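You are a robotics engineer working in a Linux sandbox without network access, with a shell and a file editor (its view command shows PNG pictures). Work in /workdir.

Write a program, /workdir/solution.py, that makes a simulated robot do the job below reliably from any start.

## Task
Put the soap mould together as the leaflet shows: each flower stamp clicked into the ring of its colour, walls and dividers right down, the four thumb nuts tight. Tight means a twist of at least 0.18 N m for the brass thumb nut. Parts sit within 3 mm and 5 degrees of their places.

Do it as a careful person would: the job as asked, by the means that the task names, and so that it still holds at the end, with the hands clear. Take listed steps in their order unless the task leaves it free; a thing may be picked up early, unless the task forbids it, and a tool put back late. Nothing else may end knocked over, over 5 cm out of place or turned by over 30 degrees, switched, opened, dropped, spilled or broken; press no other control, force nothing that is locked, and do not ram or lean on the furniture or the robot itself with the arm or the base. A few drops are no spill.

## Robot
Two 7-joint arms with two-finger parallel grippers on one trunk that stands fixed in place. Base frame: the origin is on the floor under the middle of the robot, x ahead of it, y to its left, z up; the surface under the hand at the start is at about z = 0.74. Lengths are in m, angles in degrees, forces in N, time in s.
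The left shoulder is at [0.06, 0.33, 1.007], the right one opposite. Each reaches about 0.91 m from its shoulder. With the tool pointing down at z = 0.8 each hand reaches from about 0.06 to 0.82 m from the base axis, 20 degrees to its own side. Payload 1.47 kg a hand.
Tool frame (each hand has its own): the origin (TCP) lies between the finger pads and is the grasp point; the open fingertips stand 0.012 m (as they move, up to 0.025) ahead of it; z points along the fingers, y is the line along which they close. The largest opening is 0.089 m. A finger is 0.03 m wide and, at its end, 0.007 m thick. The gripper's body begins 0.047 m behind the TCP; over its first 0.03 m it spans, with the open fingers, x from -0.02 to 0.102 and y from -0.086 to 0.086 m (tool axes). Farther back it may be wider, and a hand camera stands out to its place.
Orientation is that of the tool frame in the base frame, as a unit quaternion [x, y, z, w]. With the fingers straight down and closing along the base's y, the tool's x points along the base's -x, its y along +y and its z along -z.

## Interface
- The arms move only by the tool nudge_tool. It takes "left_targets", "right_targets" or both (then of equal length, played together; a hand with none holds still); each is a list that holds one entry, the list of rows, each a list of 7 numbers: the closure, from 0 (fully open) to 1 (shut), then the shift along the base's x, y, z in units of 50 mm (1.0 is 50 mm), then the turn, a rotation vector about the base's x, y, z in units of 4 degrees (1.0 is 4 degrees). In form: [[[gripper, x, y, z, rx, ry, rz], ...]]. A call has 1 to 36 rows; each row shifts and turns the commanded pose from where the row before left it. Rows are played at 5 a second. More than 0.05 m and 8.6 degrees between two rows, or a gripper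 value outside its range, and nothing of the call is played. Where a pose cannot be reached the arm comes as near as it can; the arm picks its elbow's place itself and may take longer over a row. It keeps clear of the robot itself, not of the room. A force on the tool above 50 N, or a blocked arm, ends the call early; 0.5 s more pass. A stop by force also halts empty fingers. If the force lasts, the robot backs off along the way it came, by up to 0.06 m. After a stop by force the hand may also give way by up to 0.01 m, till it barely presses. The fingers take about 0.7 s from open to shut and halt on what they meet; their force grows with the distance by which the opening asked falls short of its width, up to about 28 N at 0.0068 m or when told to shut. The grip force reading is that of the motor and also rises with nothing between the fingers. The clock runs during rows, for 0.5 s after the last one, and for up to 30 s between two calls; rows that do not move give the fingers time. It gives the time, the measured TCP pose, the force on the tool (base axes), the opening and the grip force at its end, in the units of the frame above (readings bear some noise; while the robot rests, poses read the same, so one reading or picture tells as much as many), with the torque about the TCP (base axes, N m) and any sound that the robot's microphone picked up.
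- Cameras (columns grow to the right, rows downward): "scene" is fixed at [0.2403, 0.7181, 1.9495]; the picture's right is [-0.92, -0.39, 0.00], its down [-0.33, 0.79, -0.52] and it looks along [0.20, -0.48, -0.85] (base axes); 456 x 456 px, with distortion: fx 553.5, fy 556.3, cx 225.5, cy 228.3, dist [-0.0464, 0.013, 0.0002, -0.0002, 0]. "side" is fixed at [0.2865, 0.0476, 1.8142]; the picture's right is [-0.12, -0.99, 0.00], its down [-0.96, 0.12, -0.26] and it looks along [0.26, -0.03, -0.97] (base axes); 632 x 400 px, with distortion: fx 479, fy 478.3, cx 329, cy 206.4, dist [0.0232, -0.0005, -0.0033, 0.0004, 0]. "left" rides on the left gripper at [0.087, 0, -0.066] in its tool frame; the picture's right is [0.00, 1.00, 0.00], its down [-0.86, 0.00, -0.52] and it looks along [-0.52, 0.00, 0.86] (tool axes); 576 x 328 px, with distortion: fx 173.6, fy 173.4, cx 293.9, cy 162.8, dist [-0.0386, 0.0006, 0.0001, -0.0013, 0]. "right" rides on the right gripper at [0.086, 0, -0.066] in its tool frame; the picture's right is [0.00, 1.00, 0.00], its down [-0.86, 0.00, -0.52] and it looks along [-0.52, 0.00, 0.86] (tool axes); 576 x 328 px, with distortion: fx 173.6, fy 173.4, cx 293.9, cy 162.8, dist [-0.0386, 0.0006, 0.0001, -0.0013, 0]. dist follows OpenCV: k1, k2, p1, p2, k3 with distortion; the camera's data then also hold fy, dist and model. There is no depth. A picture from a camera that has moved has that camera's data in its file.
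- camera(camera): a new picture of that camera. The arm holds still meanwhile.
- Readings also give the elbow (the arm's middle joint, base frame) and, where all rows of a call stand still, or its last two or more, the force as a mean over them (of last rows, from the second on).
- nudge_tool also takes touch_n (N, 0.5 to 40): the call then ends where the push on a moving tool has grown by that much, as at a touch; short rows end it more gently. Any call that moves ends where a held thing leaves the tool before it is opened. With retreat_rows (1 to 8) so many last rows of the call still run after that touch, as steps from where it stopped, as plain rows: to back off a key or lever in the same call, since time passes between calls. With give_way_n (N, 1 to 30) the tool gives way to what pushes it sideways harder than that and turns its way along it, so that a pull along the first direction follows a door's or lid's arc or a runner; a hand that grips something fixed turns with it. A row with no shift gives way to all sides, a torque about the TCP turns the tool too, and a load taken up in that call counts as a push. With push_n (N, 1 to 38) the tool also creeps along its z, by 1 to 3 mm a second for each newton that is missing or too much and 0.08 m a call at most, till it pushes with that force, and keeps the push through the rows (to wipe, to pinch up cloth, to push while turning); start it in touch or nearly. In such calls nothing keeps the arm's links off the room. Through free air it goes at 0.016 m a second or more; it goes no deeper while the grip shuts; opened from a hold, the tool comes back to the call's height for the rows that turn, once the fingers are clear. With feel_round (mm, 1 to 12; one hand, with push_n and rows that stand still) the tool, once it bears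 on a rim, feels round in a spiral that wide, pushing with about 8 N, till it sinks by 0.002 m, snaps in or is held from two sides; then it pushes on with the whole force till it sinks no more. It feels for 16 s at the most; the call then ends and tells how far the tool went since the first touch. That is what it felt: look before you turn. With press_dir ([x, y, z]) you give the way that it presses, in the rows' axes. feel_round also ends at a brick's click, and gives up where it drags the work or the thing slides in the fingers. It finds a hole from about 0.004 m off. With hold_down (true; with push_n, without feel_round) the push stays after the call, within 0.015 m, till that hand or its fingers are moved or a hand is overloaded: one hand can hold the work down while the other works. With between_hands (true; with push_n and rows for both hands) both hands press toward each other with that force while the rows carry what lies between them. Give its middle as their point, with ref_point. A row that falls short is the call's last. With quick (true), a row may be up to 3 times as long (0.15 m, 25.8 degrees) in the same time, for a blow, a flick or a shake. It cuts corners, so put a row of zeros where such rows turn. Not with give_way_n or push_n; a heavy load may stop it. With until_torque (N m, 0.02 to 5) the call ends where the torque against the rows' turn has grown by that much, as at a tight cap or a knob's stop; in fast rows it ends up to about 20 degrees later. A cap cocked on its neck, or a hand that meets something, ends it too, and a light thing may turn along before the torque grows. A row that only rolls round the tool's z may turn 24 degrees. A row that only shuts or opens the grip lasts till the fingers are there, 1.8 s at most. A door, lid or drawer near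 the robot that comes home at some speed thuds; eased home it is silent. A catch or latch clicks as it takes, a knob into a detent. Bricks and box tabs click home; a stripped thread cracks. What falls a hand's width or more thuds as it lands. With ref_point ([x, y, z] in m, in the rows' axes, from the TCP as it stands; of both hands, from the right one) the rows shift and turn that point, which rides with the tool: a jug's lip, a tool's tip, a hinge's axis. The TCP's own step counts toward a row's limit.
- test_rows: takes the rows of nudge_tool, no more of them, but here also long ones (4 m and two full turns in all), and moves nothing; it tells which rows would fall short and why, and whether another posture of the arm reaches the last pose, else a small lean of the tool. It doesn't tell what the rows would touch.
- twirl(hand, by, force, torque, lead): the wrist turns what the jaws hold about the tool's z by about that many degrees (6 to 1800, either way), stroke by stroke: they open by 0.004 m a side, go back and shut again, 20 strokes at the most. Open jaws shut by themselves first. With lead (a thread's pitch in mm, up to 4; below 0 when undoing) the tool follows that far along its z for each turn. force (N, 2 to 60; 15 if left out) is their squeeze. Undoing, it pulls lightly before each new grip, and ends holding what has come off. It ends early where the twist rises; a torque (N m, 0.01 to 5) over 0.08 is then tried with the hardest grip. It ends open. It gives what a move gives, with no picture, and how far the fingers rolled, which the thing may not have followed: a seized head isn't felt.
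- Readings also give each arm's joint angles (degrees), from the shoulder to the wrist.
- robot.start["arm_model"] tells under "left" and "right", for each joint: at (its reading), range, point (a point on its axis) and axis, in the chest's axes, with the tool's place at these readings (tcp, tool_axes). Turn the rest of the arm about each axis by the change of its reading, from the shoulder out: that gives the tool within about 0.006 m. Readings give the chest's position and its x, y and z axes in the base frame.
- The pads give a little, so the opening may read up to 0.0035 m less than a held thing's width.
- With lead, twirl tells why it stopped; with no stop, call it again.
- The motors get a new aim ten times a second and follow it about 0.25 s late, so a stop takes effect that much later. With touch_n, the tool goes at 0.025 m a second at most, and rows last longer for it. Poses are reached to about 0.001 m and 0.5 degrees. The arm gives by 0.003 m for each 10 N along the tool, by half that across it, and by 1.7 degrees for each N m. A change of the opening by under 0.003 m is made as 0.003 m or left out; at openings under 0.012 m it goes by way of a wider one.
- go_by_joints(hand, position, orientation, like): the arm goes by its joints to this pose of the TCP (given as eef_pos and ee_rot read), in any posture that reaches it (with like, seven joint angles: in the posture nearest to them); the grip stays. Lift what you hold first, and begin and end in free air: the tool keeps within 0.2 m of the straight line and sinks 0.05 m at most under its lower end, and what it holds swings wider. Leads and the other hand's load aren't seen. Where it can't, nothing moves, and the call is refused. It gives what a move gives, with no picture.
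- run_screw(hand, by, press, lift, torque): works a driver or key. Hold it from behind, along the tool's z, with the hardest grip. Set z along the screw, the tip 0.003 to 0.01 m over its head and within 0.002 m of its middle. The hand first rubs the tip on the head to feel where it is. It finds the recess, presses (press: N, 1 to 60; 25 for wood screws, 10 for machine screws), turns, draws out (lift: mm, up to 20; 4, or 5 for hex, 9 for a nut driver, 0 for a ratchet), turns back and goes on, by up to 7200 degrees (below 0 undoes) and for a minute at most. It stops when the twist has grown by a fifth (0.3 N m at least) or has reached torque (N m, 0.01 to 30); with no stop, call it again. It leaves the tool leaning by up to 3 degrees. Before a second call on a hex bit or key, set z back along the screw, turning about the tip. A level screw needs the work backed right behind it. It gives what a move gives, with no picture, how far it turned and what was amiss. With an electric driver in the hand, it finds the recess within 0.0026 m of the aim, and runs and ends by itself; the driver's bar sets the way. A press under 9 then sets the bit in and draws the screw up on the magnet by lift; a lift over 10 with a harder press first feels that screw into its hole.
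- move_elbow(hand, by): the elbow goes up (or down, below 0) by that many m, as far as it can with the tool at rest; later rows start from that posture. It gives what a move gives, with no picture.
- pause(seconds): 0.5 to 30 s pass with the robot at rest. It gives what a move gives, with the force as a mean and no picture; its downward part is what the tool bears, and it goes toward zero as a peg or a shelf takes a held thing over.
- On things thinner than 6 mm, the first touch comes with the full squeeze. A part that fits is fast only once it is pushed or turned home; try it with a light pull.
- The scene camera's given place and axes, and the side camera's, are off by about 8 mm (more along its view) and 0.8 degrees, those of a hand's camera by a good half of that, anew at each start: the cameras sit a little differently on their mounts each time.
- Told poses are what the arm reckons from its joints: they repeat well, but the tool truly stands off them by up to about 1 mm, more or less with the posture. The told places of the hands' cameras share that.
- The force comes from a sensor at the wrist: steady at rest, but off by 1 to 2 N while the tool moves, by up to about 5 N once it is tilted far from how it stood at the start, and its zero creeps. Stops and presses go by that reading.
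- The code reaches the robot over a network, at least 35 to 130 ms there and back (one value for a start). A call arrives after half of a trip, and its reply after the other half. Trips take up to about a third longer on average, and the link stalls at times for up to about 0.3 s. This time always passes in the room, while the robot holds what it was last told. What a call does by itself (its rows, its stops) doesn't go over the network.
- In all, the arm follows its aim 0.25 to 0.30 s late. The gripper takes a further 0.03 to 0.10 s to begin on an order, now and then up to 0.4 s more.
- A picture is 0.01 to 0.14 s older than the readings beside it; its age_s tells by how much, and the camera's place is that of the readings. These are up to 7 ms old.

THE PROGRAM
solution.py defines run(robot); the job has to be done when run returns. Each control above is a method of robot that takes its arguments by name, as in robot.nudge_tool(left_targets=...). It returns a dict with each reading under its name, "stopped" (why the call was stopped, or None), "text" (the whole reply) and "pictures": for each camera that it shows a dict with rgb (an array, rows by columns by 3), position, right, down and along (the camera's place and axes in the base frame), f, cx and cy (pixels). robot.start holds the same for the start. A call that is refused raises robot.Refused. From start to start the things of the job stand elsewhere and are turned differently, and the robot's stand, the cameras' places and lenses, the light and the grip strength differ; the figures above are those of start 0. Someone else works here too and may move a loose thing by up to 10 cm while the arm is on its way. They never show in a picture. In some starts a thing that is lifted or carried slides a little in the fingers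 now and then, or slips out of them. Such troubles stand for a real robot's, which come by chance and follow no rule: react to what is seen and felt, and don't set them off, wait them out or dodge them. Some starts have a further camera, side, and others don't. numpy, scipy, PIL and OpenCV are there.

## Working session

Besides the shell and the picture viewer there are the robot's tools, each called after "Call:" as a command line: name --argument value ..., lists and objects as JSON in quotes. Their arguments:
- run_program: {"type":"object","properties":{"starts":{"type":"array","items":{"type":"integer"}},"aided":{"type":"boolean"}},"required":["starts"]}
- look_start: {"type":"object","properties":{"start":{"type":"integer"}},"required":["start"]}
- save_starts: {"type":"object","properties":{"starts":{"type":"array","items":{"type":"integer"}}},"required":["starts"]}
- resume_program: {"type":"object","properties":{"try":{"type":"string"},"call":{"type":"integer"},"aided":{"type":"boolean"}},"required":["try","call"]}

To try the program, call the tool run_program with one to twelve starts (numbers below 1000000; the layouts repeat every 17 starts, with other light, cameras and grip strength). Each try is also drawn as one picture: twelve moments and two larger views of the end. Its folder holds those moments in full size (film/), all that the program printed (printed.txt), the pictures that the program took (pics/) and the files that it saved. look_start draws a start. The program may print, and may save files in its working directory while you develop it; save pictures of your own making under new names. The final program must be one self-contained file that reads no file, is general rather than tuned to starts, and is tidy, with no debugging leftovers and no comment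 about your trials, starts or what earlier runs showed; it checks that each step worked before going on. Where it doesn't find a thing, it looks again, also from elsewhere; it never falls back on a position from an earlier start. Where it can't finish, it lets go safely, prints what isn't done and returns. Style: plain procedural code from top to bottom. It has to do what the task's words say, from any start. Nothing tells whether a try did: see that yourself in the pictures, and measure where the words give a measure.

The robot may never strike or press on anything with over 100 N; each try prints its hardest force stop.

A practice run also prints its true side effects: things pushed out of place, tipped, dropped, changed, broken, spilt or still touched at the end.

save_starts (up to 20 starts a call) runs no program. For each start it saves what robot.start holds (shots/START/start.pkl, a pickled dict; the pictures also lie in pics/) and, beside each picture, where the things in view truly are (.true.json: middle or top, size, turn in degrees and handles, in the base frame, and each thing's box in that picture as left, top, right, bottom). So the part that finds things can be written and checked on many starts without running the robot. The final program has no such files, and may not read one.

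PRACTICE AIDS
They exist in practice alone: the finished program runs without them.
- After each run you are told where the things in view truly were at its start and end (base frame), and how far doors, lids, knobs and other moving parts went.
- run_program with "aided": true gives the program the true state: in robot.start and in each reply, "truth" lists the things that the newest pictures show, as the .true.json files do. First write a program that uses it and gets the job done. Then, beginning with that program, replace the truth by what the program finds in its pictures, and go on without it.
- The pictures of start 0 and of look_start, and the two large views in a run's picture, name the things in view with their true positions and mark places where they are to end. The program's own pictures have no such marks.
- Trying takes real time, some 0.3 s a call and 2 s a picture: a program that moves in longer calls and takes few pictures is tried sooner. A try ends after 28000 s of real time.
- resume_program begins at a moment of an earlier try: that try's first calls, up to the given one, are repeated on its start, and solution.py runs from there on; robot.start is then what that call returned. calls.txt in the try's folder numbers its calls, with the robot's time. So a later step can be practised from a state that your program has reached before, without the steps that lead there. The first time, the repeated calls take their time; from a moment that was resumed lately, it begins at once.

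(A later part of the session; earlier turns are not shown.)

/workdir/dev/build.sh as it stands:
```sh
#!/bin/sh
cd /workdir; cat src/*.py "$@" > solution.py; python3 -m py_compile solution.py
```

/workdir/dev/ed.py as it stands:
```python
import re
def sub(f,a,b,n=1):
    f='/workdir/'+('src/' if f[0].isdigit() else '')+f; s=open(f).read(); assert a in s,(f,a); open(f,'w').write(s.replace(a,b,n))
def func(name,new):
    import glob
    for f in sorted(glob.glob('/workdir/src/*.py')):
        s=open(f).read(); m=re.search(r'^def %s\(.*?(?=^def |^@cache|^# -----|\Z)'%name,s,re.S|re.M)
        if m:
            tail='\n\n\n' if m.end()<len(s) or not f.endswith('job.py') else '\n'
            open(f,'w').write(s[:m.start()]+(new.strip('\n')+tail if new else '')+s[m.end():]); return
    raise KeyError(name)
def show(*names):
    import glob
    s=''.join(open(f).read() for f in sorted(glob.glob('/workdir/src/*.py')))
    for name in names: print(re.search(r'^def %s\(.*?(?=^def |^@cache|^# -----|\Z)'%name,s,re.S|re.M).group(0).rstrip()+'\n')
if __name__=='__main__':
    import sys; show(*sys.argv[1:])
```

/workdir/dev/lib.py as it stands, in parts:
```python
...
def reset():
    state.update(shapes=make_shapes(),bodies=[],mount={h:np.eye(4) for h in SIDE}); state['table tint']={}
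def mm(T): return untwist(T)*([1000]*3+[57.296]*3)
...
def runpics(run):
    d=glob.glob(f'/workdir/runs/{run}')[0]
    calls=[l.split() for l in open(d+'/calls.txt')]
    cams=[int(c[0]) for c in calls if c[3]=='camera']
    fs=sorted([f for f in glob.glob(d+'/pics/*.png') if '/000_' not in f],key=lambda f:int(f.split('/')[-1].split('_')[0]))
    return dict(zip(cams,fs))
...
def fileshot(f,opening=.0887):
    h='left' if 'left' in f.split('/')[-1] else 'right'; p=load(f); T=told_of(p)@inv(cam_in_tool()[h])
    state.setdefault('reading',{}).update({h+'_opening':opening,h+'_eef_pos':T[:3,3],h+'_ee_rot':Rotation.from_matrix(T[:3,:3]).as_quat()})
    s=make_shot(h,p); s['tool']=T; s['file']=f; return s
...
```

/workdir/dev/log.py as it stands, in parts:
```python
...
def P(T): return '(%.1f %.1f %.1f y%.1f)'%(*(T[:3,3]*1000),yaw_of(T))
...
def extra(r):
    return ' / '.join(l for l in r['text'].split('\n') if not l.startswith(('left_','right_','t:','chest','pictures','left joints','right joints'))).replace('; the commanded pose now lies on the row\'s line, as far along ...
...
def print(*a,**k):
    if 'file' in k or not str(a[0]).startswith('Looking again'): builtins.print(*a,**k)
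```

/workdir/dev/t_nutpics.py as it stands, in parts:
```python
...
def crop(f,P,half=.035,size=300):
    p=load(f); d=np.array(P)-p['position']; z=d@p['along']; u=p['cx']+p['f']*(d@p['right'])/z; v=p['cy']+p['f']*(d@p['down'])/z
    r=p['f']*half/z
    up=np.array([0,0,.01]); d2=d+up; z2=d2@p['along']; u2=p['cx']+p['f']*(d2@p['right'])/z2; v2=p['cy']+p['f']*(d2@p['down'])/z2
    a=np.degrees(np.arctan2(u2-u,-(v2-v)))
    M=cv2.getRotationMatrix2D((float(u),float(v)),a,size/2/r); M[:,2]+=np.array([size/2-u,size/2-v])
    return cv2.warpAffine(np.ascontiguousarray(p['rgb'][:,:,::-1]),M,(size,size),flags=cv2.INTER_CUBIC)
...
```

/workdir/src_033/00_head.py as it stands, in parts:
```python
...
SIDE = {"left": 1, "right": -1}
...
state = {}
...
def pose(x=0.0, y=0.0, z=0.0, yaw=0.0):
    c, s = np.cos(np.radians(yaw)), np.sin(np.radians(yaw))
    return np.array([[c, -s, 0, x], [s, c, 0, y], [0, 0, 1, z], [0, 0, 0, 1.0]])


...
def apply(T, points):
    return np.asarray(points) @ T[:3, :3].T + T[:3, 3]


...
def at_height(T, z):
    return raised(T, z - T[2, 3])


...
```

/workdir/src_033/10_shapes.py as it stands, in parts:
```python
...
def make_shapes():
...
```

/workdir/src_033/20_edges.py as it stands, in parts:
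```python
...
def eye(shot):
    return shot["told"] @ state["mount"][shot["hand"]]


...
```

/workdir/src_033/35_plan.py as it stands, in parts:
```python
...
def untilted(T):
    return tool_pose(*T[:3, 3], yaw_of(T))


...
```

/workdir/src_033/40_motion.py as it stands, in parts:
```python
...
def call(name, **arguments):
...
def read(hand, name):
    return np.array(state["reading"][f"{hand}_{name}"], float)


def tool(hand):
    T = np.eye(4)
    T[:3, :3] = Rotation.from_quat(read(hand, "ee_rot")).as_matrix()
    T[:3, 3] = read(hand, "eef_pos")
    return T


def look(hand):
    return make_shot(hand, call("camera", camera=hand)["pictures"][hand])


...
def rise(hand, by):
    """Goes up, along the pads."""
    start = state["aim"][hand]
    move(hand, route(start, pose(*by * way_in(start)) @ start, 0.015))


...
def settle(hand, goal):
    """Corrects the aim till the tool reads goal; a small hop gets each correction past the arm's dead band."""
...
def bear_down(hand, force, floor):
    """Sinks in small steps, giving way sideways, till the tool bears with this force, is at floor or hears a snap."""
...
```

View /workdir/dev/v.png

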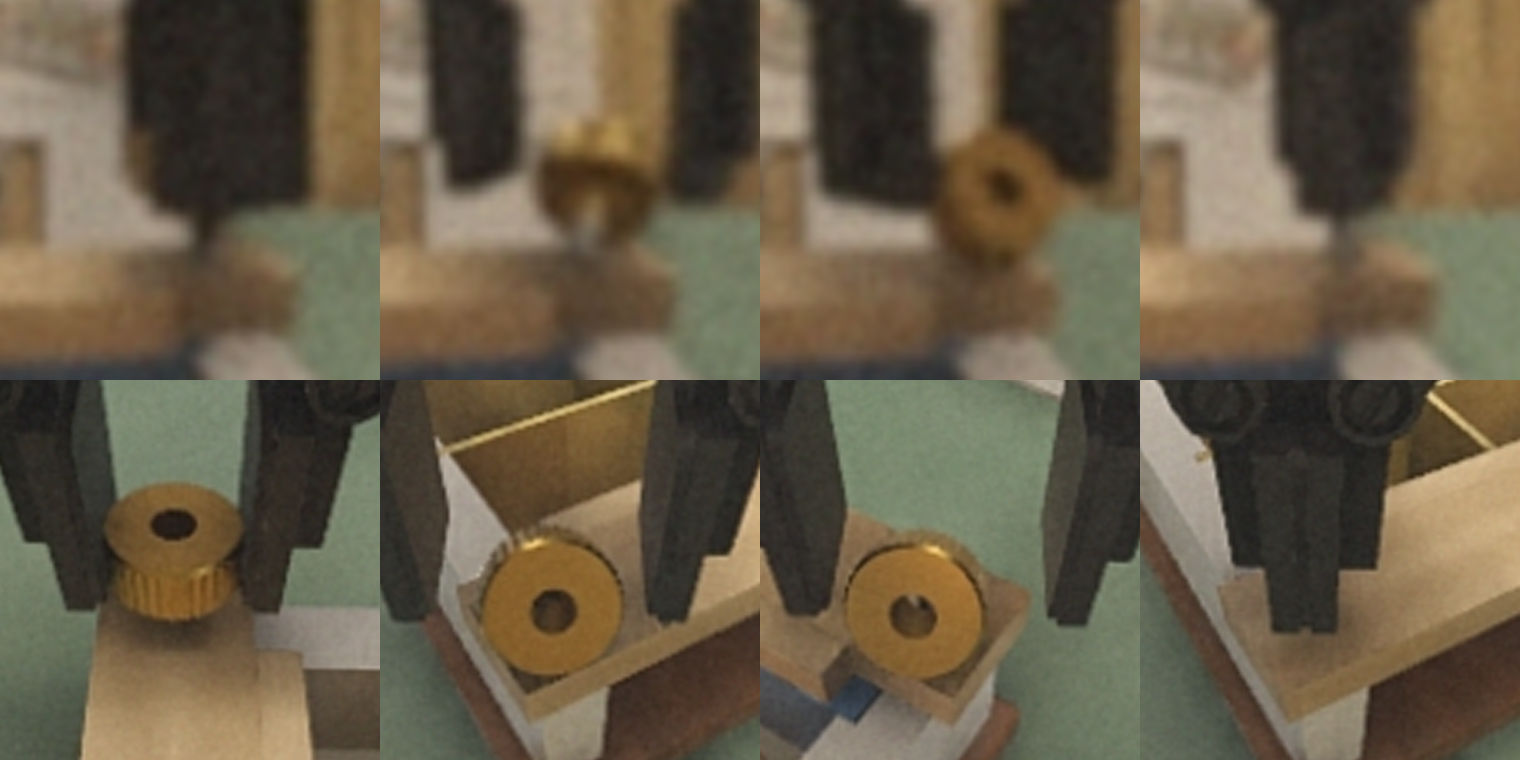

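```bash
cd /workdir; for d in runs/032_start221 runs/032_start222; do grep -A14 "== FIT nut" $d/log.txt | cut -c1-260 | head -45; done; echo; grep -h "bear 3 " runs/032_*/log.txt runs/030_*/log.txt | awk '{$1="";$2="";print}' | sed 's/end ([^)]*)//' | cut -c1-150 | head -70
```

```text
#753 t1214 == FIT nut yel @[ 523 -128  748] [0 0 0] -> (452.0 103.2 817.3 y-0.4) right c0.0 g(0.0 0.0 29.0 y-90.0) tilt0 o49
#757 t1229    measure nut [-0.3  0.4  0.2  0. ] 0.79/52
#759 t1232    measure nut [ 0.   0.1  0.1 -0. ] 0.81/52
#762 t1239    mould [-0.1  1.4  0.3 -0. ] 0.83
#762 t1239    load [ 0.2 -0.1 -0.3  0.   0.   0. ] 0.83/36
#762 t1239    mould [0. 0. 0. 0.] 0.83 | nut [-0.   0.1  0.1  0.   0.   0. ] 0.83/36
#775 t1253    bear 3 floor850.2 end (452.0 104.2 854.0 y-90.5) side1.8 n9 859.7:0 858.7:-0 857.4:-0 856.3:-0 855.1:-0 854.0:1 854.0:2 854.0:5 854.0:-2
#776 t1315    ! twirl (452.4 104.3 849.3 y69.0) o40.7 fingers rolled: 1100.0 / strokes: 7
#777 t1374    ! twirl (452.9 104.2 846.4 y39.0) o40.7 fingers rolled: 930.0 / strokes: 6
#778 t1398    ! twirl (452.1 104.1 845.7 y120.1) o40.7 fingers rolled: 133.0 / strokes: 3 / stopped: the twist at the wrist rose to the torque asked for
#780 t1400    mould [-0.1 -0.1 -0.4  0.2] 0.81 | nut [ 1.  -2.3  2.3 -0.  -0.  -0. ] 0.71/52
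#780 t1400 == FIT nut yel @[ 459 -366  748] [0 0 0] -> (450.8 -70.8 817.2 y-0.3) right c0.0 g(0.0 0.0 29.0 y-135.0) tilt0 o49
#783 t1407    measure nut [-0.4 -0.6  0.2  0. ] 0.79/52
#785 t1410    measure nut [ 0.1  0.1 -0.  -0. ] 0.85/98
#787 t1414    ! nudge_tool (479.6 -332.9 789.0 y-134.6) o0.0 stopped in row 6 (right hand): the held thing left the tool; the commanded pose is now the measured one
#787 t1414 TROUBLE the right (stopped in row 6 (right hand): the held thing left the tool ['advance', 'fit_part', 'insert', 'travel', 'move']
#787 t1414    NOT HELD o0.0
#788 t1415    NOT HELD o0.0
#788 t1415    NOT HELD o0.0
#802 t1449    mould [-0.   0.1  0.2 -0. ] 0.81
#816 t1480 == ROUND [ 480. -333.]
#816 t1480    measure nut [-2.  -2.4  0.  -0. ] 0.13/252
#816 t1480    seek True nut yel @[ 456 -367  748] [-113    0    0] 0.89/259 cpu3
#816 t1480 == FIT nut yel @[ 456 -367  748] [-113    0    0] -> (450.2 -71.2 817.3 y-120.4) right c0.0 g(0.0 0.0 29.0 y-105.0) tilt0 o49
#820 t1494    measure nut [-0.1 -0.   0.2  0. ] 0.74/50
#822 t1496    measure nut [ 0.2  0.3  0.4 -0. ] 0.80/96
#825 t1505    mould [0.2 0.1 0.  0.1] 0.80
#825 t1505    load [ 0.   0.  -0.9  0.   0.1  0. ] 0.92/36
#825 t1505    mould [-0.  0.  0.  0.] 0.80 | nut [ 0.   0.1  0.1  0.1  0.  -0. ] 0.92/36
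#837 t1517    bear 3 floor849.4 end (450.6 -71.1 853.3 y134.6) side2.6 n8 859.1:0 857.6:0 856.3:0 856.2:0 854.9:0 853.3:-1 853.3:3 853.3:2
#838 t1579    ! twirl (450.3 -71.8 850.7 y64.5) o40.5 fingers rolled: 970.0 / strokes: 6
#839 t1641    ! twirl (450.2 -71.1 848.3 y64.5) o39.6 fingers rolled: 900.0 / strokes: 6
#840 t1674    ! twirl (449.4 -71.0 847.6 y175.2) o39.6 fingers rolled: 294.0 / strokes: 4 / stopped: the twist at the wrist rose to the torque asked for
#842 t1676    mould [-0.2 -0.1  0.5 -0.1] 0.88 | nut [-0.4 -1.  -0.3  0.   0.   0. ] 0.81/52
#842 t1676 == FIT nut yel @[500 180 748] [0 0 0] -> (667.5 102.1 817.9 y-0.4) left c0.0 g(0.0 0.0 29.0 y-90.0) tilt0 o49
#846 t1686    measure nut [0.3 0.4 0.2 0. ] 0.73/51
#848 t1689    measure nut [ 0.   0.2  0.4 -0. ] 0.77/97
#852 t1698    mould [-0.2  0.6 -0.9 -0.1] 0.81
#852 t1698    load [ 0.1  0.2 -0.   0.  -0.   0. ] 0.83/35
#852 t1698    mould [ 0.  0.  0. -0.] 0.81 | nut [-0.   0.1  0.1 -0.   0.   0. ] 0.83/35
#864 t1710    bear 3 floor849.9 end (667.5 102.5 854.4 y-90.4) side3.6 n8 859.3:-0 858.3:-0 856.5:-0 855.6:0 854.4:0 854.4:3 854.4:4 854.4:1
#865 t1774    ! twirl (668.2 101.9 851.5 y-21.0) o40.5 fingers rolled: 1190.0 / strokes: 7
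#866 t1833    ! twirl (667.0 102.2 849.1 y-11.3) o39.6 fingers rolled: 890.0 / strokes: 6
#867 t1855    ! twirl (667.4 102.1 849.0 y77.0) o39.6 fingers rolled: 85.0 / strokes: 3 / stopped: the twist at the wrist rose to the torque asked for
#869 t1857    mould [-0.5 -0.   0.6 -0. ] 0.81 | nut [-0.3 -2.1  2.5  0.  -0.  -0. ] 0.68/50
#714 t1084 == FIT nut yel @[434  41 747] [0 0 0] -> (467.5 148.4 818.1 y-7.5) right c0.2 g(0.0 0.0 29.0 y-165.0) tilt0 o49
#718 t1093    measure nut [-0.2 -0.2 -0.   0. ] 0.94/36
#720 t1096    measure nut [-0. -0. -0.  0.] 0.94/36
#723 t1101    mould [0.  0.5 0.1 0.1] 0.91
#723 t1101    load [-0.2 -0.1 -1.6 -0.   0.   0. ] 0.97/35
#723 t1101    mould [ 0.  0. -0. -0.] 0.91 | nut [-0. -0. -0. -0. -0.  0.] 0.97/35
#737 t1114    bear 3 floor849.6 end (467.2 147.9 852.6 y-172.7) side3.3 n10 858.1:0 856.7:0 855.5:0 854.4:0 854.2:0 852.6:1 852.5:3 852.5:5 852.6:1
#738 t1176    ! twirl (467.1 147.9 849.9 y76.8) o41.3 fingers rolled: 1010.0 / strokes: 7
#739 t1236    ! twirl (466.9 147.9 847.4 y66.7) o41.3 fingers rolled: 910.0 / strokes: 6
#740 t1269    ! twirl (466.4 147.3 846.3 y-145.7) o40.6 fingers rolled: 259.0 / strokes: 4 / stopped: the twist at the wrist rose to the torque asked for
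#742 t1271    mould [ 0.3 -0.2 -0.4 -0. ] 0.92 | nut [ 0.9  0.2 -0.2  0.  -0.   0. ] 0.80/51
#742 t1271 == FIT nut yel @[ 432 -359  748] [0 0 0] -> (495.3 -65.6 817.8 y-7.5) right c0.0 g(0.0 0.0 29.0 y-165.0) tilt0 o49
#745 t1278    measure nut [-0.  -0.2  0.1  0. ] 0.78/51
#747 t1281    measure nut [ 0.  -0.1 -0.1 -0. ] 0.85/96
#750 t1288    mould [-0.8  0.1 -0.   0.1] 0.88
#750 t1288    load [-0.  -0.1  0.2 -0.   0.1  0. ] 0.97/33
#750 t1288    mould [ 0. -0. -0.  0.] 0.88 | nut [ 0.  -0.   0.  -0.  -0.1  0. ] 0.97/33
#763 t1300    bear 3 floor850.9 end (494.9 -66.2 853.8 y-172.3) side2.2 n9 860.3:0 859.3:0 857.8:-0 856.5:-0 855.3:-0 853.8:-1 853.8:2 853.8:4 853.8:0
#764 t1361    ! twirl (495.3 -66.8 850.5 y47.5) o39.8 fingers rolled: 1040.0 / strokes: 7
#765 t1421    ! twirl (495.1 -66.7 848.2 y47.3) o39.8 fingers rolled: 900.0 / strokes: 6
#766 t1454    ! twirl (494.6 -67.1 847.8 y-131.1) o39.8 fingers rolled: 234.0 / strokes: 4 / stopped: the twist at the wrist rose to the torque asked for
#768 t1456    mould [ 0.2  0.7 -0.6 -0.1] 0.79 | nut [ 0.3  1.3  1.7  0.   0.  -0. ] 0.68/50
#768 t1456 == FIT nut yel @[438 -43 748] [0 0 0] -> (640.0 170.7 817.1 y52.5) left c0.2 g(0.0 0.0 29.0 y-0.0) tilt0 o49
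#773 t1473    measure nut [0.7 0.5 0.2 0. ] 0.87/47
#775 t1476    measure nut [-0.4  0.1  0.6  0. ] 0.89/93
#778 t1484    mould [ 0.9 -0.3 -0.  -0.1] 0.82
#778 t1484    load [ 0.2  0.6  0.1 -0.  -0.  -0. ] 0.94/35
#778 t1484    mould [ 0. -0. -0.  0.] 0.82 | nut [-0.1  0.   0.1  0.  -0.  -0. ] 0.94/35
#790 t1496    bear 3 floor850.2 end (641.0 171.7 853.5 y52.6) side1.7 n8 859.4:0 858.3:-0 857.0:-0 855.6:-1 853.5:-2 853.5:2 853.5:4 853.5:0
#791 t1555    ! twirl (640.7 170.6 850.2 y12.5) o40.6 fingers rolled: 940.0 / strokes: 6
#792 t1625    ! twirl (641.1 171.0 847.6 y-17.7) o39.8 fingers rolled: 1110.0 / strokes: 7
#793 t1648    ! twirl (640.2 170.9 847.4 y93.9) o39.8 fingers rolled: 110.0 / strokes: 3 / stopped: the twist at the wrist rose to the torque asked for
#795 t1650    mould [-0.4 -0.4  1.1  0.1] 0.85 | nut [-0.4 -0.2  0.6 -0.  -0.  -0. ] 0.70/54
#795 t1650 == FIT nut yel @[ 531 -430  748] [0 0 0] -> (668.8 -42.8 818.2 y-7.4) right c0.0 g(0.0 0.0 29.0 y105.0) tilt0 o49
#799 t1662    measure nut [ 0.  -0.1  0.2  0. ] 0.73/51
#801 t1664    measure nut [-0.  -0.2  0.3  0. ] 0.77/96
#803 t1672    ! nudge_tool (635.8 -119.5 798.0 y98.9) o12.1 stopped in row 21 (right hand): the held thing left the tool; the commanded pose is now the measured one
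#803 t1672 TROUBLE the right (stopped in row 21 (right hand): the held thing left the tool ['advance', 'fit_part', 'insert', 'travel', 'move']
#803 t1672    NOT HELD o12.1
#804 t1672    NOT HELD o12.1
#804 t1672    NOT HELD o12.1
#818 t1704    mould [ 0.   0.  -0.8  0. ] 0.83
#832 t1737 == ROUND [ 636. -120.]
#832 t1737    measure nut [ 0.9  2.3  0.3 -0. ] 0.18/249
#832 t1737    seek True nut yel @[ 654 -121  748] [ -34    0 -180] 0.90/252 cpu5

  bear 3 floor850.2  side1.8 n9 859.7:0 858.7:-0 857.4:-0 856.3:-0 855.1:-0 854.0:1 854.0:2 854.0:5 854.0:-2
  bear 3 floor849.4  side2.6 n8 859.1:0 857.6:0 856.3:0 856.2:0 854.9:0 853.3:-1 853.3:3 853.3:2
  bear 3 floor849.9  side3.6 n8 859.3:-0 858.3:-0 856.5:-0 855.6:0 854.4:0 854.4:3 854.4:4 854.4:1
  bear 3 floor850.5  side3.4 n9 860.3:-0 859.3:-0 857.8:0 856.5:0 854.7:-1 854.7:-0 854.7:2 854.7:5 854.7:-1
  bear 3 floor849.6  side3.3 n10 858.1:0 856.7:0 855.5:0 854.4:0 854.2:0 852.6:1 852.5:3 852.5:5 852.6:1
  bear 3 floor850.9  side2.2 n9 860.3:0 859.3:0 857.8:-0 856.5:-0 855.3:-0 853.8:-1 853.8:2 853.8:4 853.8:0
  bear 3 floor850.2  side1.7 n8 859.4:0 858.3:-0 857.0:-0 855.6:-1 853.5:-2 853.5:2 853.5:4 853.5:0
  bear 3 floor848.9  side2.4 n8 858.3:0 857.0:0 855.5:0 854.3:0 853.3:-0 853.3:2 853.3:4 853.3:1
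  bear 3 floor850.0  side1.3 n7 859.8:0 858.4:0 857.4:0 856.1:-0 855.0:1 855.0:3 855.0:1
  bear 3 floor849.9  side1.8 n8 859.7:-0 858.2:-0 856.8:-0 855.7:-0 854.2:-0 853.3:-0 853.3:4 853.3:0
  bear 3 floor848.4  side1.4 n7 857.8:0 856.7:0 855.4:-0 853.7:-1 853.7:3 853.7:4 853.7:-2
  bear 3 floor849.6  side2.5 n9 859.1:0 858.1:0 856.6:-0 855.3:0 853.0:-2 853.0:-0 853.0:2 853.0:5 853.0:1
  bear 3 floor849.9  side2.1 n8 859.3:0 858.1:0 856.9:0 855.6:0 854.0:-1 854.0:0 854.0:5 854.0:1
  bear 3 floor849.9  side1.5 n9 859.4:0 858.2:0 856.9:0 856.7:0 855.2:0 853.8:1 853.8:3 853.8:4 853.8:1
  bear 3 floor849.6  side3.3 n9 858.9:0 857.5:0 856.6:0 855.8:0 854.7:0 853.1:-0 853.1:2 853.1:4 853.1:0
  bear 3 floor849.6  side2.5 n7 859.5:0 858.4:0 857.1:0 855.5:-1 855.5:3 855.5:5 855.5:1
  bear 3 floor850.9  side2.9 n9 860.3:0 859.0:-0 857.8:-0 856.6:-0 855.2:-0 854.0:0 853.9:2 853.9:4 853.9:3
  bear 3 floor850.1  side2.8 n8 859.7:-0 858.6:-0 857.2:-0 855.8:-0 853.8:-2 853.8:1 853.8:3 853.8:0
  bear 3 floor851.0  side3.8 n9 860.7:0 859.5:0 859.2:0 857.7:0 856.3:0 854.4:-1 854.4:2 854.4:4 854.4:3
  bear 3 floor851.6  side1.6 n10 860.0:0 858.9:-0 857.4:0 856.5:0 855.1:-0 854.1:0 854.1:3 854.1:5 854.1:1
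  bear 3 floor850.0  side2.3 n9 860.0:0 858.6:0 857.5:0 856.1:0 854.9:-0 853.5:-0 853.5:3 853.4:5 853.5:1
  bear 3 floor849.0  side1.4 n7 858.9:0 857.6:0 856.6:0 856.1:0 855.3:2 855.3:5 855.3:1
  bear 3 floor849.0  side2.0 n8 858.6:0 857.2:0 856.0:-0 854.9:-1 853.1:-1 853.1:3 853.1:5 853.1:1
  bear 3 floor850.6  side1.8 n9 859.7:0 858.3:-0 858.1:0 856.7:0 855.3:0 854.0:0 854.0:3 854.0:4 854.0:1
  bear 3 floor849.8  side4.2 n8 859.9:0 858.4:0 857.2:0 856.0:0 855.0:0 853.5:0 853.5:5 853.5:1
  bear 3 floor850.4  side1.9 n9 859.4:0 858.2:0 857.1:0 855.7:0 855.5:0 853.2:-1 853.2:3 853.2:5 853.2:3
  bear 3 floor849.7  side2.2 n8 860.0:0 858.5:0 857.2:0 856.0:-0 853.8:-2 853.8:2 853.8:4 853.8:1
  bear 3 floor849.3  side1.6 n9 859.0:0 857.7:0 857.6:0 856.0:0 854.4:0 852.9:-1 852.9:2 852.9:4 852.9:1
  bear 3 floor849.8  side4.2 n10 858.9:-0 857.5:-0 856.3:0 855.1:-0 853.3:-1 853.3:2 853.3:3 853.3:5 853.3:1
  bear 3 floor850.2  side1.5 n9 860.5:-0 859.1:-0 857.7:-0 856.2:-0 854.8:-0 854.2:0 854.1:3 854.1:4 854.1:1
  bear 3 floor849.2  side2.9 n9 859.2:-0 857.9:-0 856.5:0 855.3:0 854.6:0 853.5:0 853.5:3 853.5:7 853.5:1
  bear 3 floor850.1  side1.5 n9 859.9:-0 858.3:0 857.2:-0 856.9:-0 855.4:-0 853.8:0 853.8:2 853.8:4 853.8:1
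  bear 3 floor849.4  side3.7 n8 858.9:0 857.6:0 857.5:0 855.8:0 853.4:-2 853.4:1 853.4:3 853.4:0
  bear 3 floor849.6  side1.4 n9 859.5:0 858.3:-0 856.9:0 855.4:0 854.8:0 853.1:-0 853.1:2 853.1:4 853.1:3
  bear 3 floor849.3  side2.8 n8 859.0:-0 857.6:0 856.4:0 855.1:0 853.3:-1 853.3:0 853.3:4 853.3:0
  bear 3 floor850.3  side1.6 n9 859.8:0 858.3:0 857.3:0 855.9:0 855.6:0 854.0:0 854.0:3 854.0:4 854.0:1
  bear 3 floor850.7  side1.1 n9 860.2:0 859.1:0 858.8:0 857.2:0 855.7:-0 854.2:-1 854.2:2 854.2:4 854.2:0
  bear 3 floor849.2  side3.5 n8 858.8:0 858.0:0 856.7:0 855.4:0 854.0:0 853.9:0 853.1:3 853.1:1
  bear 3 floor849.5  side2.2 n7 859.5:-0 858.3:-0 857.0:-0 854.9:-1 854.9:2 854.9:4 855.0:-2
  bear 3 floor850.2  side2.2 n9 859.8:-0 858.6:-0 857.3:-0 856.3:-0 854.8:0 853.5:-0 853.5:3 853.4:5 853.5:1
  bear 3 floor849.1  side1.6 n6 859.3:0 857.9:0 856.6:0 855.5:0 853.2:7 853.1:0
  bear 3 floor849.5  side2.4 n9 859.2:0 858.9:-0 856.7:-0 855.2:-0 855.0:0 853.4:-1 853.4:2 853.4:4 853.4:-1
  bear 3 floor851.2  side2.1 n9 860.7:0 859.4:-0 858.2:0 856.9:-0 855.5:-0 854.3:-1 854.3:2 854.3:5 854.3:0
  bear 3 floor850.0  side1.9 n8 859.3:-0 858.1:-0 856.6:0 855.6:-0 853.7:-1 853.7:2 853.7:4 853.7:-2
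  bear 3 floor849.2  side0.8 n7 859.1:0 857.5:0 856.2:0 856.0:0 854.7:0 854.7:3 854.7:1
  bear 3 floor849.5  side2.8 n7 860.0:-0 858.4:-0 857.2:-0 854.6:-2 854.6:3 854.6:5 854.6:2
  bear 3 floor849.4  side1.6 n7 858.6:-0 857.1:0 856.9:-0 855.2:-0 854.8:1 854.8:4 854.8:1
  bear 3 floor851.5  side1.1 n10 860.2:-0 859.6:0 857.8:0 856.8:0 856.6:-0 855.0:1 855.0:3 855.0:4 855.0:1
  bear 3 floor850.3  side2.0 n9 860.1:0 859.9:0 858.5:0 857.1:-0 855.7:0 854.4:-0 854.3:3 854.3:5 854.4:1
  bear 3 floor849.1  side4.5 n8 858.9:0 857.7:-0 856.4:0 854.9:0 854.8:1 853.9:1 853.9:6 853.9:1
  bear 3 floor850.9  side1.3 n9 860.5:0 859.3:0 858.1:-0 856.6:-0 855.5:-0 854.2:0 854.2:3 854.2:4 854.2:1
  bear 3 floor850.0  side1.8 n9 859.5:0 858.3:0 857.0:0 855.5:0 854.4:0 853.3:0 853.3:1 853.3:4 853.3:2
  bear 3 floor849.2  side1.9 n8 859.4:-0 858.0:-0 856.5:-0 855.3:-0 853.5:-1 853.5:3 853.5:5 853.5:1
  bear 3 floor849.4  side1.7 n9 858.7:0 857.4:0 856.1:-0 855.9:0 854.2:-0 853.1:0 853.1:2 853.1:4 853.1:1
  bear 3 floor849.0  side4.2 n7 858.6:0 857.2:0 855.8:0 855.3:0 853.4:-1 853.4:3 853.4:1
  bear 3 floor849.4  side0.7 n9 859.6:-0 857.8:0 856.4:0 855.5:0 854.3:0 853.0:0 853.0:2 853.0:4 853.0:1
  bear 3 floor848.8  side1.0 n8 858.2:-0 857.1:-1 855.4:-0 854.1:-1 852.9:0 852.9:2 852.9:4 852.9:1
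  bear 3 floor849.9  side1.6 n9 859.7:-0 858.3:0 856.8:0 855.6:-0 854.3:-0 853.6:-1 853.6:2 853.6:4 853.6:-1
  bear 3 floor849.6  side2.3 n9 859.3:0 857.8:0 856.8:0 855.5:0 854.5:-1 852.9:-0 852.9:3 852.9:5 852.9:1
  bear 3 floor849.6  side2.0 n8 859.2:-0 857.9:0 856.4:-0 855.2:-0 853.4:-2 853.4:2 853.4:4 853.4:1
  bear 3 floor850.0  side1.4 n9 859.5:0 857.9:0 857.0:0 855.3:0 854.8:0 853.8:-0 853.8:2 853.8:4 853.8:1
  bear 3 floor849.7  side1.6 n6 859.9:-0 858.6:-0 857.3:0 855.6:-0 853.7:6 853.7:0
  bear 3 floor849.5  side1.8 n9 859.4:0 858.1:0 856.8:0 855.6:0 854.1:0 852.8:-0 852.8:3 852.8:5 852.8:1
  bear 3 floor849.3  side1.5 n8 858.2:0 857.9:0 856.2:0 854.7:0 853.8:0 853.8:2 853.8:4 853.8:1
  bear 3 floor849.1  side3.1 n8 858.8:0 857.8:0 856.6:0 855.0:0 853.5:0 853.5:0 853.5:3 853.5:1
  bear 3 floor849.8  side1.7 n9 859.5:-0 858.4:-0 856.9:-0 855.7:0 854.4:0 853.6:1 853.6:3 853.6:5 853.6:1
  bear 3 floor849.0  side2.0 n8 858.8:-0 857.6:0 856.4:0 855.1:-0 853.4:-1 853.4:2 853.4:5 853.4:0
  bear 3 floor849.1  side2.4 n9 858.4:0 857.3:0 855.9:0 854.5:0 852.7:-1 852.7:0 852.7:2 852.6:5 852.7:2
  bear 3 floor849.7  side1.9 n8 859.5:0 857.8:-0 856.8:0 855.0:0 853.9:-1 853.9:3 853.9:5 853.9:1
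  bear 3 floor850.2  side1.8 n7 860.1:0 858.5:0 857.2:0 856.6:0 855.9:2 855.9:4 855.8:0
```

```bash
cd /workdir; grep -n '"nut"' src/*.py | cut -c1-200; python3 dev/ed.py fit best_fit measure agreement
```

```text
src/00_head.py:56:    "nut": (0.025, 0.025, [0.746, 0.754], (0, 0.029), STUD - WALL - BAR)}.items()}
src/00_head.py:57:ROUND, ONE_WAY, DIVIDERS = ("stamp", "nut"), ("side wall", "end wall", "bar"), ("long divider", "cross divider")
src/00_head.py:59:       ("stamp", "orange", 2), ("stamp", "purple", 2), ("stamp", "green", 2), ("nut", "yellow orange", 4)]
src/00_head.py:60:STEPS = ("stamp", "side wall", "end wall", "long divider", "cross divider", "bar", "nut")
src/10_shapes.py:83:        "nut": shape([circle(0, 0, z, 0.0125, 32) for z in (COLLAR, NUT)] + [circle(0, 0, 0, 0.009, 24)]
src/20_edges.py:101:        close = rivals & parallel & (0.3 < abs(apart)) & (abs(apart) < (1.8 if body["kind"] == "nut" else 3))
src/35_plan.py:158:    turns = range(0, 360, 45) if kind == "nut" else (0,) if kind in ONE_WAY else (0, 180)
src/35_plan.py:261:            "nut": [pose(x, y, WALL + BAR) for x, y in STUDS]}[kind]
src/35_plan.py:292:                    cost += {"nut": 0.3, "stamp": 0.4, "side wall": 5}.get(kind, 1.2)
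src/40_motion.py:120:    via = way_round(hand, a, d) if kind == "nut" else [(min(T[0, 3], TURN_X), T[1, 3]) for T in (a, d)]
src/50_job.py:272:    if not hands or len(open_places("nut")) < 4:
src/50_job.py:308:    if slide[0] > (0.0025 if part["kind"] == "nut" else 0.008) or slide[2] > 0.008 or np.degrees(slide[4]) > 6:
src/50_job.py:330:        home = (state["board"]["pose"] @ place @ inv(part["held"]))[2, 3] + entry * (kind == "nut")
src/50_job.py:331:        bear_down(hand, 3 if kind == "nut" else 10, home - 0.005)
src/50_job.py:388:    if part["kind"] != "nut" or not over_place(part, place):
src/50_job.py:390:    if part["kind"] == "nut":
def fit(shots, groups, reaches, mounts=()):
    """Moves the groups till their edges match the pictures.

    A group is (bodies that move as one, a frame, how far off they may be: mm and degrees about that frame's axes).
    The cameras' mounts of the hands in mounts are fitted along with them.
    """
    frames = [frame for _, frame, _ in groups]
    spread = np.ravel([s for _, _, s in groups] + [(5, 5, 5, 0.6, 0.6, 0.6)] * len(mounts))
    spread = spread * np.tile([1e-3] * 3 + [np.pi / 180] * 3, len(spread) // 6)
    moved = np.zeros(len(spread))
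    for reach in reaches:
        found = []
        for shot in shots:
            for g, (bodies, _, _) in enumerate(groups):
                for body in bodies:
                    edges, uv, normal = visible_edges(shot, body)
                    if len(uv):
                        offset, strength = seek_edges(shot, edges, uv, normal, reach)
                        k = strength > 5
                        found.append((shot, g, apply(inv(frames[g]) @ body["pose"], edges[k, :3]),
                                      (uv + normal * offset[:, None])[k], normal[k],
                                      np.hypot(0.15, 3 / strength[k]) * max(1, reach / 2)))
        for _ in range(4):
            matrix, pull = np.diag(spread ** -2), -moved / spread ** 2
            for shot, g, local, seen, normal, sigma in found:
                T = inv(eye(shot)) @ frames[g]
                points = apply(T, local)
                uv = pixels(shot, points)
                error = ((seen - uv) * normal).sum(1)
                slope = np.stack([((pixels(shot, points + d) - uv) * normal).sum(1) * 1e5 for d in np.eye(3) / 1e5], 1)
                J, columns = np.c_[slope @ T[:3, :3], np.cross(local, slope @ T[:3, :3])], 6 * g + np.arange(6)
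                if shot["hand"] in mounts:
                    J = np.c_[J, -slope, -np.cross(points, slope)]
                    columns = np.r_[columns, 6 * (len(groups) + mounts.index(shot["hand"])) + np.arange(6)]
                weight = 1 / (3 * sigma ** 2 + 1.33 * error ** 2)
                matrix[np.ix_(columns, columns)] += J.T @ (J * weight[:, None])
                pull[columns] += J.T @ (weight * error)
            change = np.linalg.solve(matrix, pull)
            moved += change
            for g, (bodies, _, _) in enumerate(groups):
                motion = frames[g] @ twist(change[6 * g:6 * g + 6]) @ inv(frames[g])
                frames[g] = motion @ frames[g]
                for body in bodies:
                    body["pose"] = motion @ body["pose"]
            for m, hand in enumerate(mounts, len(groups)):
                state["mount"][hand] = state["mount"][hand] @ twist(change[6 * m:6 * m + 6])

def best_fit(shots, part, starts, spread, reaches, frame=None, favour=0.0):
    """Fits the part from each of these poses and leaves it in the best; tells how well the pictures support that.

    The spread holds in the frame if one is given, else in the part's. The first pose has a lead of favour.
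    """
    results = []
    for start in starts:
        part["pose"] = start
        fit(shots, [([part], start @ pose(*middle(part)) if frame is None else frame, spread)], reaches)
        results.append((support(shots, part) - favour * bool(results), part["pose"]))
    best, part["pose"] = max(results, key=lambda result: result[0])
    return best

def measure(shots, part, reaches=(5, 3, 2)):
    """Fits a loose part as it lies, an upright one either way round; tells how well the pictures agree.

    A divider's thin ends are easily missed and it may lean, which pictures from several sides can tell.
    """
    kind, T, upright, results = part["kind"], part["pose"], quarters(part) == 0, []
    starts, spread = [T], [5, 5, 0.3, 0.01, 0.01, 0.01 if upright and kind in ROUND else 3]
    if upright and kind in ONE_WAY:
        starts.append(T @ about(middle(part), pose(yaw=180)))
    if upright and kind in DIVIDERS and len(shots) > 2:
        starts, spread[3] = [T @ pose(0.007 * k) for k in range(-2, 3)], 3
    for start in starts:
        part["pose"] = start
        fit(shots, [([part], pose(*start[:3, 3], attitude(start)[0]), spread)], reaches)
        results.append((*agreement(shots, part), part["pose"]))
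    share, count, part["pose"] = max(results, key=lambda result: result[0])
    return share if count >= 20 else 0

def agreement(shots, body):
    """The share of the body's visible edge points that the pictures confirm, and the number of these points."""
    good = total = 0
    for shot in shots:
        edges, uv, normal = visible_edges(shot, body)
        if len(uv):
            offset, strength = seek_edges(shot, edges, uv, normal, 2)
            good, total = good + ((np.abs(offset) < 0.8) & (strength > 5)).sum(), total + len(uv)
    return good / max(total, 1), total
```

```bash
cd /workdir/dev; cat > t_n2.py <<'E'
from t_nutpics import *
reset()
ps=runpics('033_start246')
calls=[l.split() for l in open('/workdir/runs/033_start246/calls.txt')]
cams=[n for n in ps if 760<n<851]; print(cams)
fs=[]
for n in cams:
    T=fileshot(ps[n])['tool']
    if abs(T[2,3]-.8675)<.003: fs.append(ps[n])
fs.append('/workdir/runs/034_start246/pics/925_right.png')
ims=[]
for f in fs:
    T=fileshot(f)['tool']; print(f,mm(inv(untilted(T))@T),T[:3,3]*1000)
    ims.append(crop(f,apply(T,(0,0,.028)),.028,380))
while len(ims)%4: ims.append(ims[0]*0)
cv2.imwrite('v.png',np.vstack([np.hstack(ims[i:i+4]) for i in range(0,len(ims),4)]))
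E
OMP_NUM_THREADS=1 python3 t_n2.py; sed -n 60,100p ../src/10_shapes.py
```

```text
[761, 762, 766, 768, 771, 789, 794, 796, 800, 816, 819, 821, 824, 841, 844, 846, 849]
/workdir/runs/033_start246/pics/825_left.png [ 0.   -0.    0.    0.25 -0.21 -0.  ] [638.54 130.44 867.52]
/workdir/runs/033_start246/pics/856_right.png [ 0.   -0.    0.    0.08 -0.2  -0.  ] [423.98 109.99 868.32]
/workdir/runs/033_start246/pics/882_right.png [0.   0.   0.   0.31 0.13 0.  ] [441.32 -65.35 867.42]
/workdir/runs/033_start246/pics/909_right.png [ 0.   -0.    0.   -0.09  0.07 -0.  ] [656.11 -44.14 867.72]
/workdir/runs/034_start246/pics/925_right.png [ 0.    0.    0.    0.38 -0.02 -0.  ] [656.58 -44.1  855.55]


def board_shape():
    sheet = notched(0.081, 0.079, [])[0]
    return shape(prism(notched(0.1297, 0.1047, [])[0], -0.02, -0.001)
                 + [line((*a, 0), (*b, 0)) for a, b in zip(sheet, sheet[1:] + sheet[:1])]
                 + [circle(x, y, 0, 0.0189, 32, printed=True) for x, y in RINGS],
                 [(-0.1297, -0.1047, -0.02, 0.1297, 0.1047, -0.001)]
                 + [(x - 0.003, y - 0.003, 0, x + 0.003, y + 0.003, 0.006) for x, y in RINGS],
                 [(x, y, 0.004, 0, STUD) for x, y in STUDS])


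def make_shapes():
    return {
        "board": board_shape(),
        "side wall": wall_shape(0.122, 0.009, [(-0.087, 0.0065, 0.005), (-0.0275, 0.002, 0.005),
                                               (0.0275, 0.002, 0.005), (0.087, 0.0065, 0.005)], (-STUD_X, STUD_X)),
        "end wall": wall_shape(0.083, 0.006, [(0, 0.002, 0.005)]),
        "long divider": divider_shape(0.0855, *NOTCHES["long divider"]),
        "cross divider": divider_shape(0.083, *NOTCHES["cross divider"]),
        "bar": bar_shape(),
        "stamp": shape([circle(0, 0, z, 0.017, 40) for z in (0, STAMP)] + [circle(0, 0, 0, 0.005, 16)],
                       posts=[(0, 0, 0.017, 0, STAMP)]),
        "nut": shape([circle(0, 0, z, 0.0125, 32) for z in (COLLAR, NUT)] + [circle(0, 0, 0, 0.009, 24)]
                     + [circle(0, 0, z, 0.0042, 16) for z in (0, NUT)],
                     posts=[(0, 0, 0.0125, COLLAR, NUT), (0, 0, 0.009, 0, COLLAR)]),
        "rack": shape(prism(notched(0.069, 0.074, [])[0], 0, RACK), [(-0.069, -0.074, 0, 0.069, 0.074, RACK)]
                      + [(x - 0.008, y - 0.012, 0, x + 0.008, y + 0.012, 0.0215)
                         for x in (-0.055, 0.055) for y in (-0.058, 0, 0.058)]),
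    }


def extent(body):
    """The two corners of the box round the body, in its own frame."""
    points = state["shapes"][body["kind"]]["edges"][:, :3]
    return np.array([points.min(0), points.max(0)])


def middle(body):
    return extent(body).mean(0)
```

View /workdir/dev/v.png

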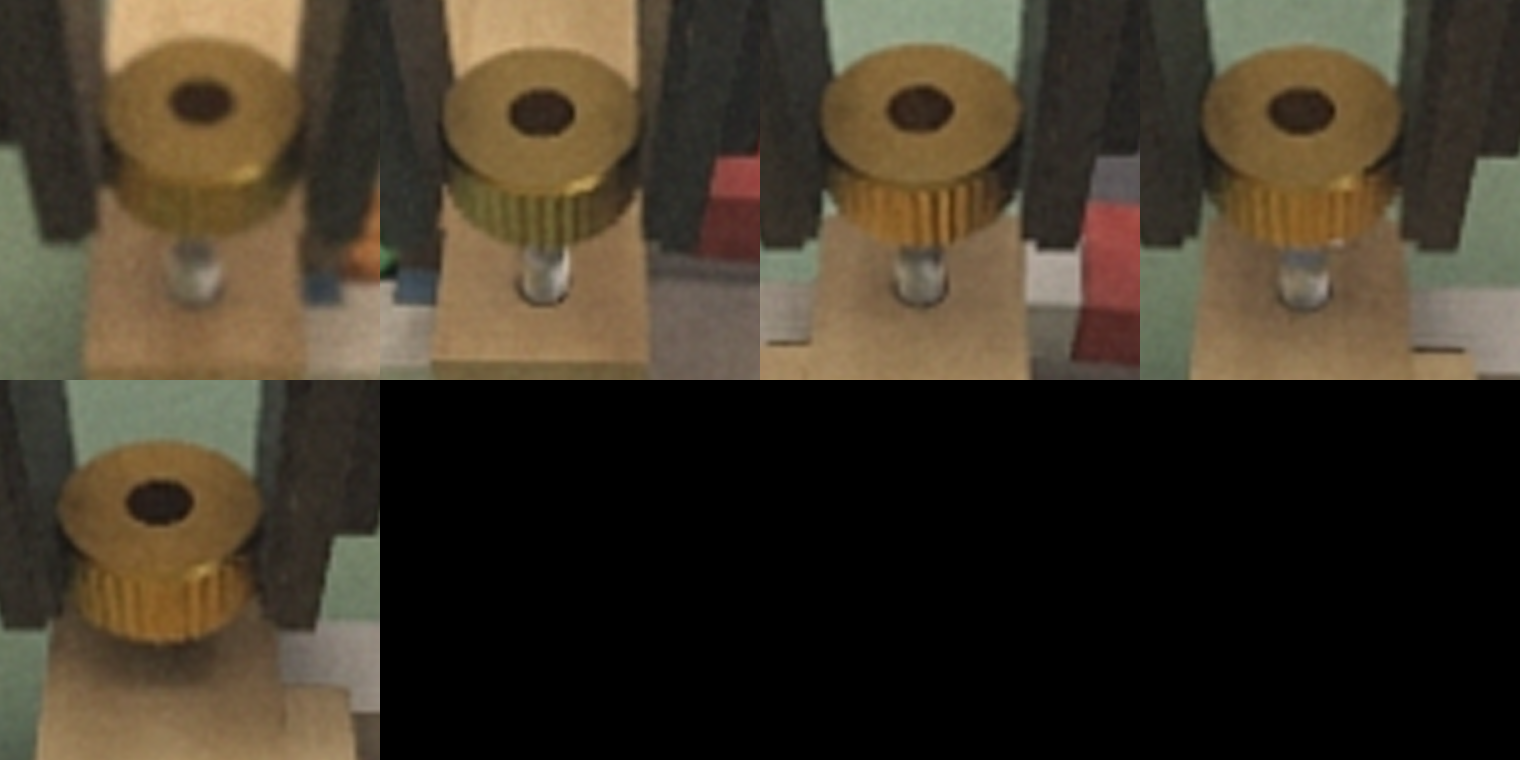

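```bash
cd /workdir; cat > dev/x_head.py <<'E'

def begin(robot):
    state.update({"robot": robot, "reading": robot.start, "shapes": make_shapes(), "random": np.random.default_rng(0),
                  "bodies": [], "lost": [], "part": None, "tried": [], "busy": 'right', "snapped": False, "setbacks": 0,
                  "table tint": {}, "mount": dict.fromkeys(SIDE, np.eye(4)),
                  "closure": {'left':0.0,'right':1.0}, "load": dict.fromkeys(SIDE)})
    state["aim"] = {hand: tool(hand) for hand in SIDE}
def tell(tag): print(tag,P(tool('right')),read('right','wrist_force'),read('right','moment')*1000,'o%.1f'%(read('right','opening')*1000))
E
cat > dev/x_nut.py <<'E'
def run(robot):
    begin(robot); h='right'
    tell('start'); print(read(h,'joint angles'), robot.start['arm_model']['right']['range'] if 'range' in robot.start['arm_model']['right'] else '')
    T=untilted(tool(h)); rise(h,0.006)
    for dy in (-2,-1,0,1,2):
        row=[]
        for dx in (-2,-1,0,1,2):
            settle(h,at_height(pose(dx/1000,dy/1000)@T,0.859))
            bear_down(h,3,0.85)
            row.append('(%4.1f %4.1f) %.1f'%(*(tool(h)-T)[:2,3]*1000,tool(h)[2,3]*1000))
            rise(h,0.005)
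        print(' | '.join(row)); tell('')
    look(h)
E
dev/build.sh dev/log.py dev/x_head.py dev/x_nut.py
```

```text
(no output)
```

Call:
resume_program --try "033_start246" --call 860

```text
start 246: the program crashed; ended at 1930 s after 141 calls; force stops 0; side effects: none; picture: runs/035_start246/film.png
truly, at the start (base frame, m): soap mould board middle [0.679, 0.062, 0.783], turned -175.0 degrees; long side wall middle [0.48, 0.306, 0.762], turned -83.0 degrees; blue end wall middle [0.721, -0.106, 0.762], turned -8.0 degrees; wooden clamp bar middle [0.767, -0.244, 0.746], turned -89.0 degrees; long side wall middle [0.541, 0.406, 0.762], turned 92.0 degrees; blue end wall middle [0.789, -0.17, 0.762], turned 15.0 degrees; wooden clamp bar middle [0.843, -0.354, 0.746], turned -102.0 degrees; long divider with two notches middle [0.646, 0.273, 0.77], turned -77.0 degrees; cross divider with one notch middle [0.703, 0.286, 0.77], turned -77.0 degrees; cross divider with one notch middle [0.759, 0.298, 0.77], turned -77.0 degrees; orange flower stamp middle [0.474, -0.16, 0.747], turned -11.0 degrees; orange flower stamp middle [0.566, -0.371, 0.747], turned 130.0 degrees; purple flower stamp middle [0.479, -0.27, 0.747], turned -151.0 degrees; purple flower stamp middle [0.502, -0.052, 0.747], turned -121.0 degrees; green flower stamp middle [0.497, -0.342, 0.747], turned 19.0 degrees; green flower stamp middle [0.551, -0.246, 0.747], turned 119.0 degrees
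truly, at the end (base frame, m): soap mould board middle [0.542, 0.035, 0.783], turned -173.0 degrees; long side wall middle [0.552, -0.052, 0.782], turned 7.0 degrees; blue end wall middle [0.456, 0.025, 0.782], turned -83.0 degrees; wooden clamp bar middle [0.644, 0.048, 0.811], turned 7.0 degrees; long side wall middle [0.532, 0.122, 0.782], turned -173.0 degrees; blue end wall middle [0.628, 0.046, 0.782], turned 97.0 degrees; wooden clamp bar middle [0.44, 0.023, 0.811], turned -173.0 degrees; long divider with two notches middle [0.542, 0.035, 0.782], turned 7.0 degrees; cross divider with one notch middle [0.514, 0.032, 0.783], turned -83.0 degrees; cross divider with one notch middle [0.569, 0.038, 0.783], turned -83.0 degrees; orange flower stamp middle [0.592, 0.081, 0.767], turned -6.0 degrees; orange flower stamp middle [0.601, 0.002, 0.767], turned 137.0 degrees; purple flower stamp middle [0.547, -0.005, 0.767], turned 157.0 degrees; purple flower stamp middle [0.537, 0.075, 0.767], turned -68.0 degrees; green flower stamp middle [0.492, -0.012, 0.767], turned 25.0 degrees; green flower stamp middle [0.482, 0.068, 0.767], turned 125.0 degrees
start (656.9 -44.1 855.4 y-84.7) [ 0.3 -0.6  0.8] [180.  70.  20.] o26.5
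[ 21.9  45.    5.7  70.3  -4.3  65.2 -67.6] [[-175.0, 175.0], [-116.0, 118.0], [-175.0, 175.0], [-3.0, 181.0], [-175.0, 175.0], [-95.0, 178.0], [-175.0, 175.0]]
( 0.5 -3.7) 854.7 | (-0.3 -3.6) 856.4 | ( 0.2 -2.9) 857.3 | ( 1.2 -2.0) 857.8 | ( 4.2 -3.0) 858.4
 (660.3 -46.6 863.4 y-84.4) [ -4.6   2.6 -14. ] [120.  20.  10.] o26.0
(-1.2 -0.1) 860.4 | ( 1.0 -0.9) 863.2 | ( 2.0 -4.2) 860.3 | ( 3.7 -2.8) 860.7 | ( 2.1 -1.3) 861.3
 (659.0 -45.9 865.2 y-84.7) [ -4.1   2.7 -13.8] [40. 90. 20.] o26.0
Traceback (most recent call last):
  File "solution.py", line 1973, in run
    settle(h,at_height(pose(dx/1000,dy/1000)@T,0.859))
    ~~~~~~^^^^^^^^^^^^^^^^^^^^^^^^^^^^^^^^^^^^^^^^^^^^
  File "solution.py", line 1304, in settle
    raise Trouble(f"the {hand} arm did not get to its place ({stopped})")
<run_path>.Trouble: the right arm did not get to its place (stopped in row 3 (right hand): the held thing left the tool; the commanded pose is now the measured one)
```

```bash
cd /workdir; dev/build.sh
```

```text
(no output)
```

```bash
cd /workdir; cat > dev/x_nut.py <<'E'
def run(robot):
    begin(robot); h='right'
    tell('start'); look(h)
    for by in (6,10,20,30,30,60,60):
        r=call("twirl", hand=h, by=by, force=15, torque=0.25, lead=1.25)
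        tell('%d t%.1f '%(by,r['t'])+extra(r)); look(h)
E
dev/build.sh dev/log.py dev/x_head.py dev/x_nut.py
```

```text
(no output)
```

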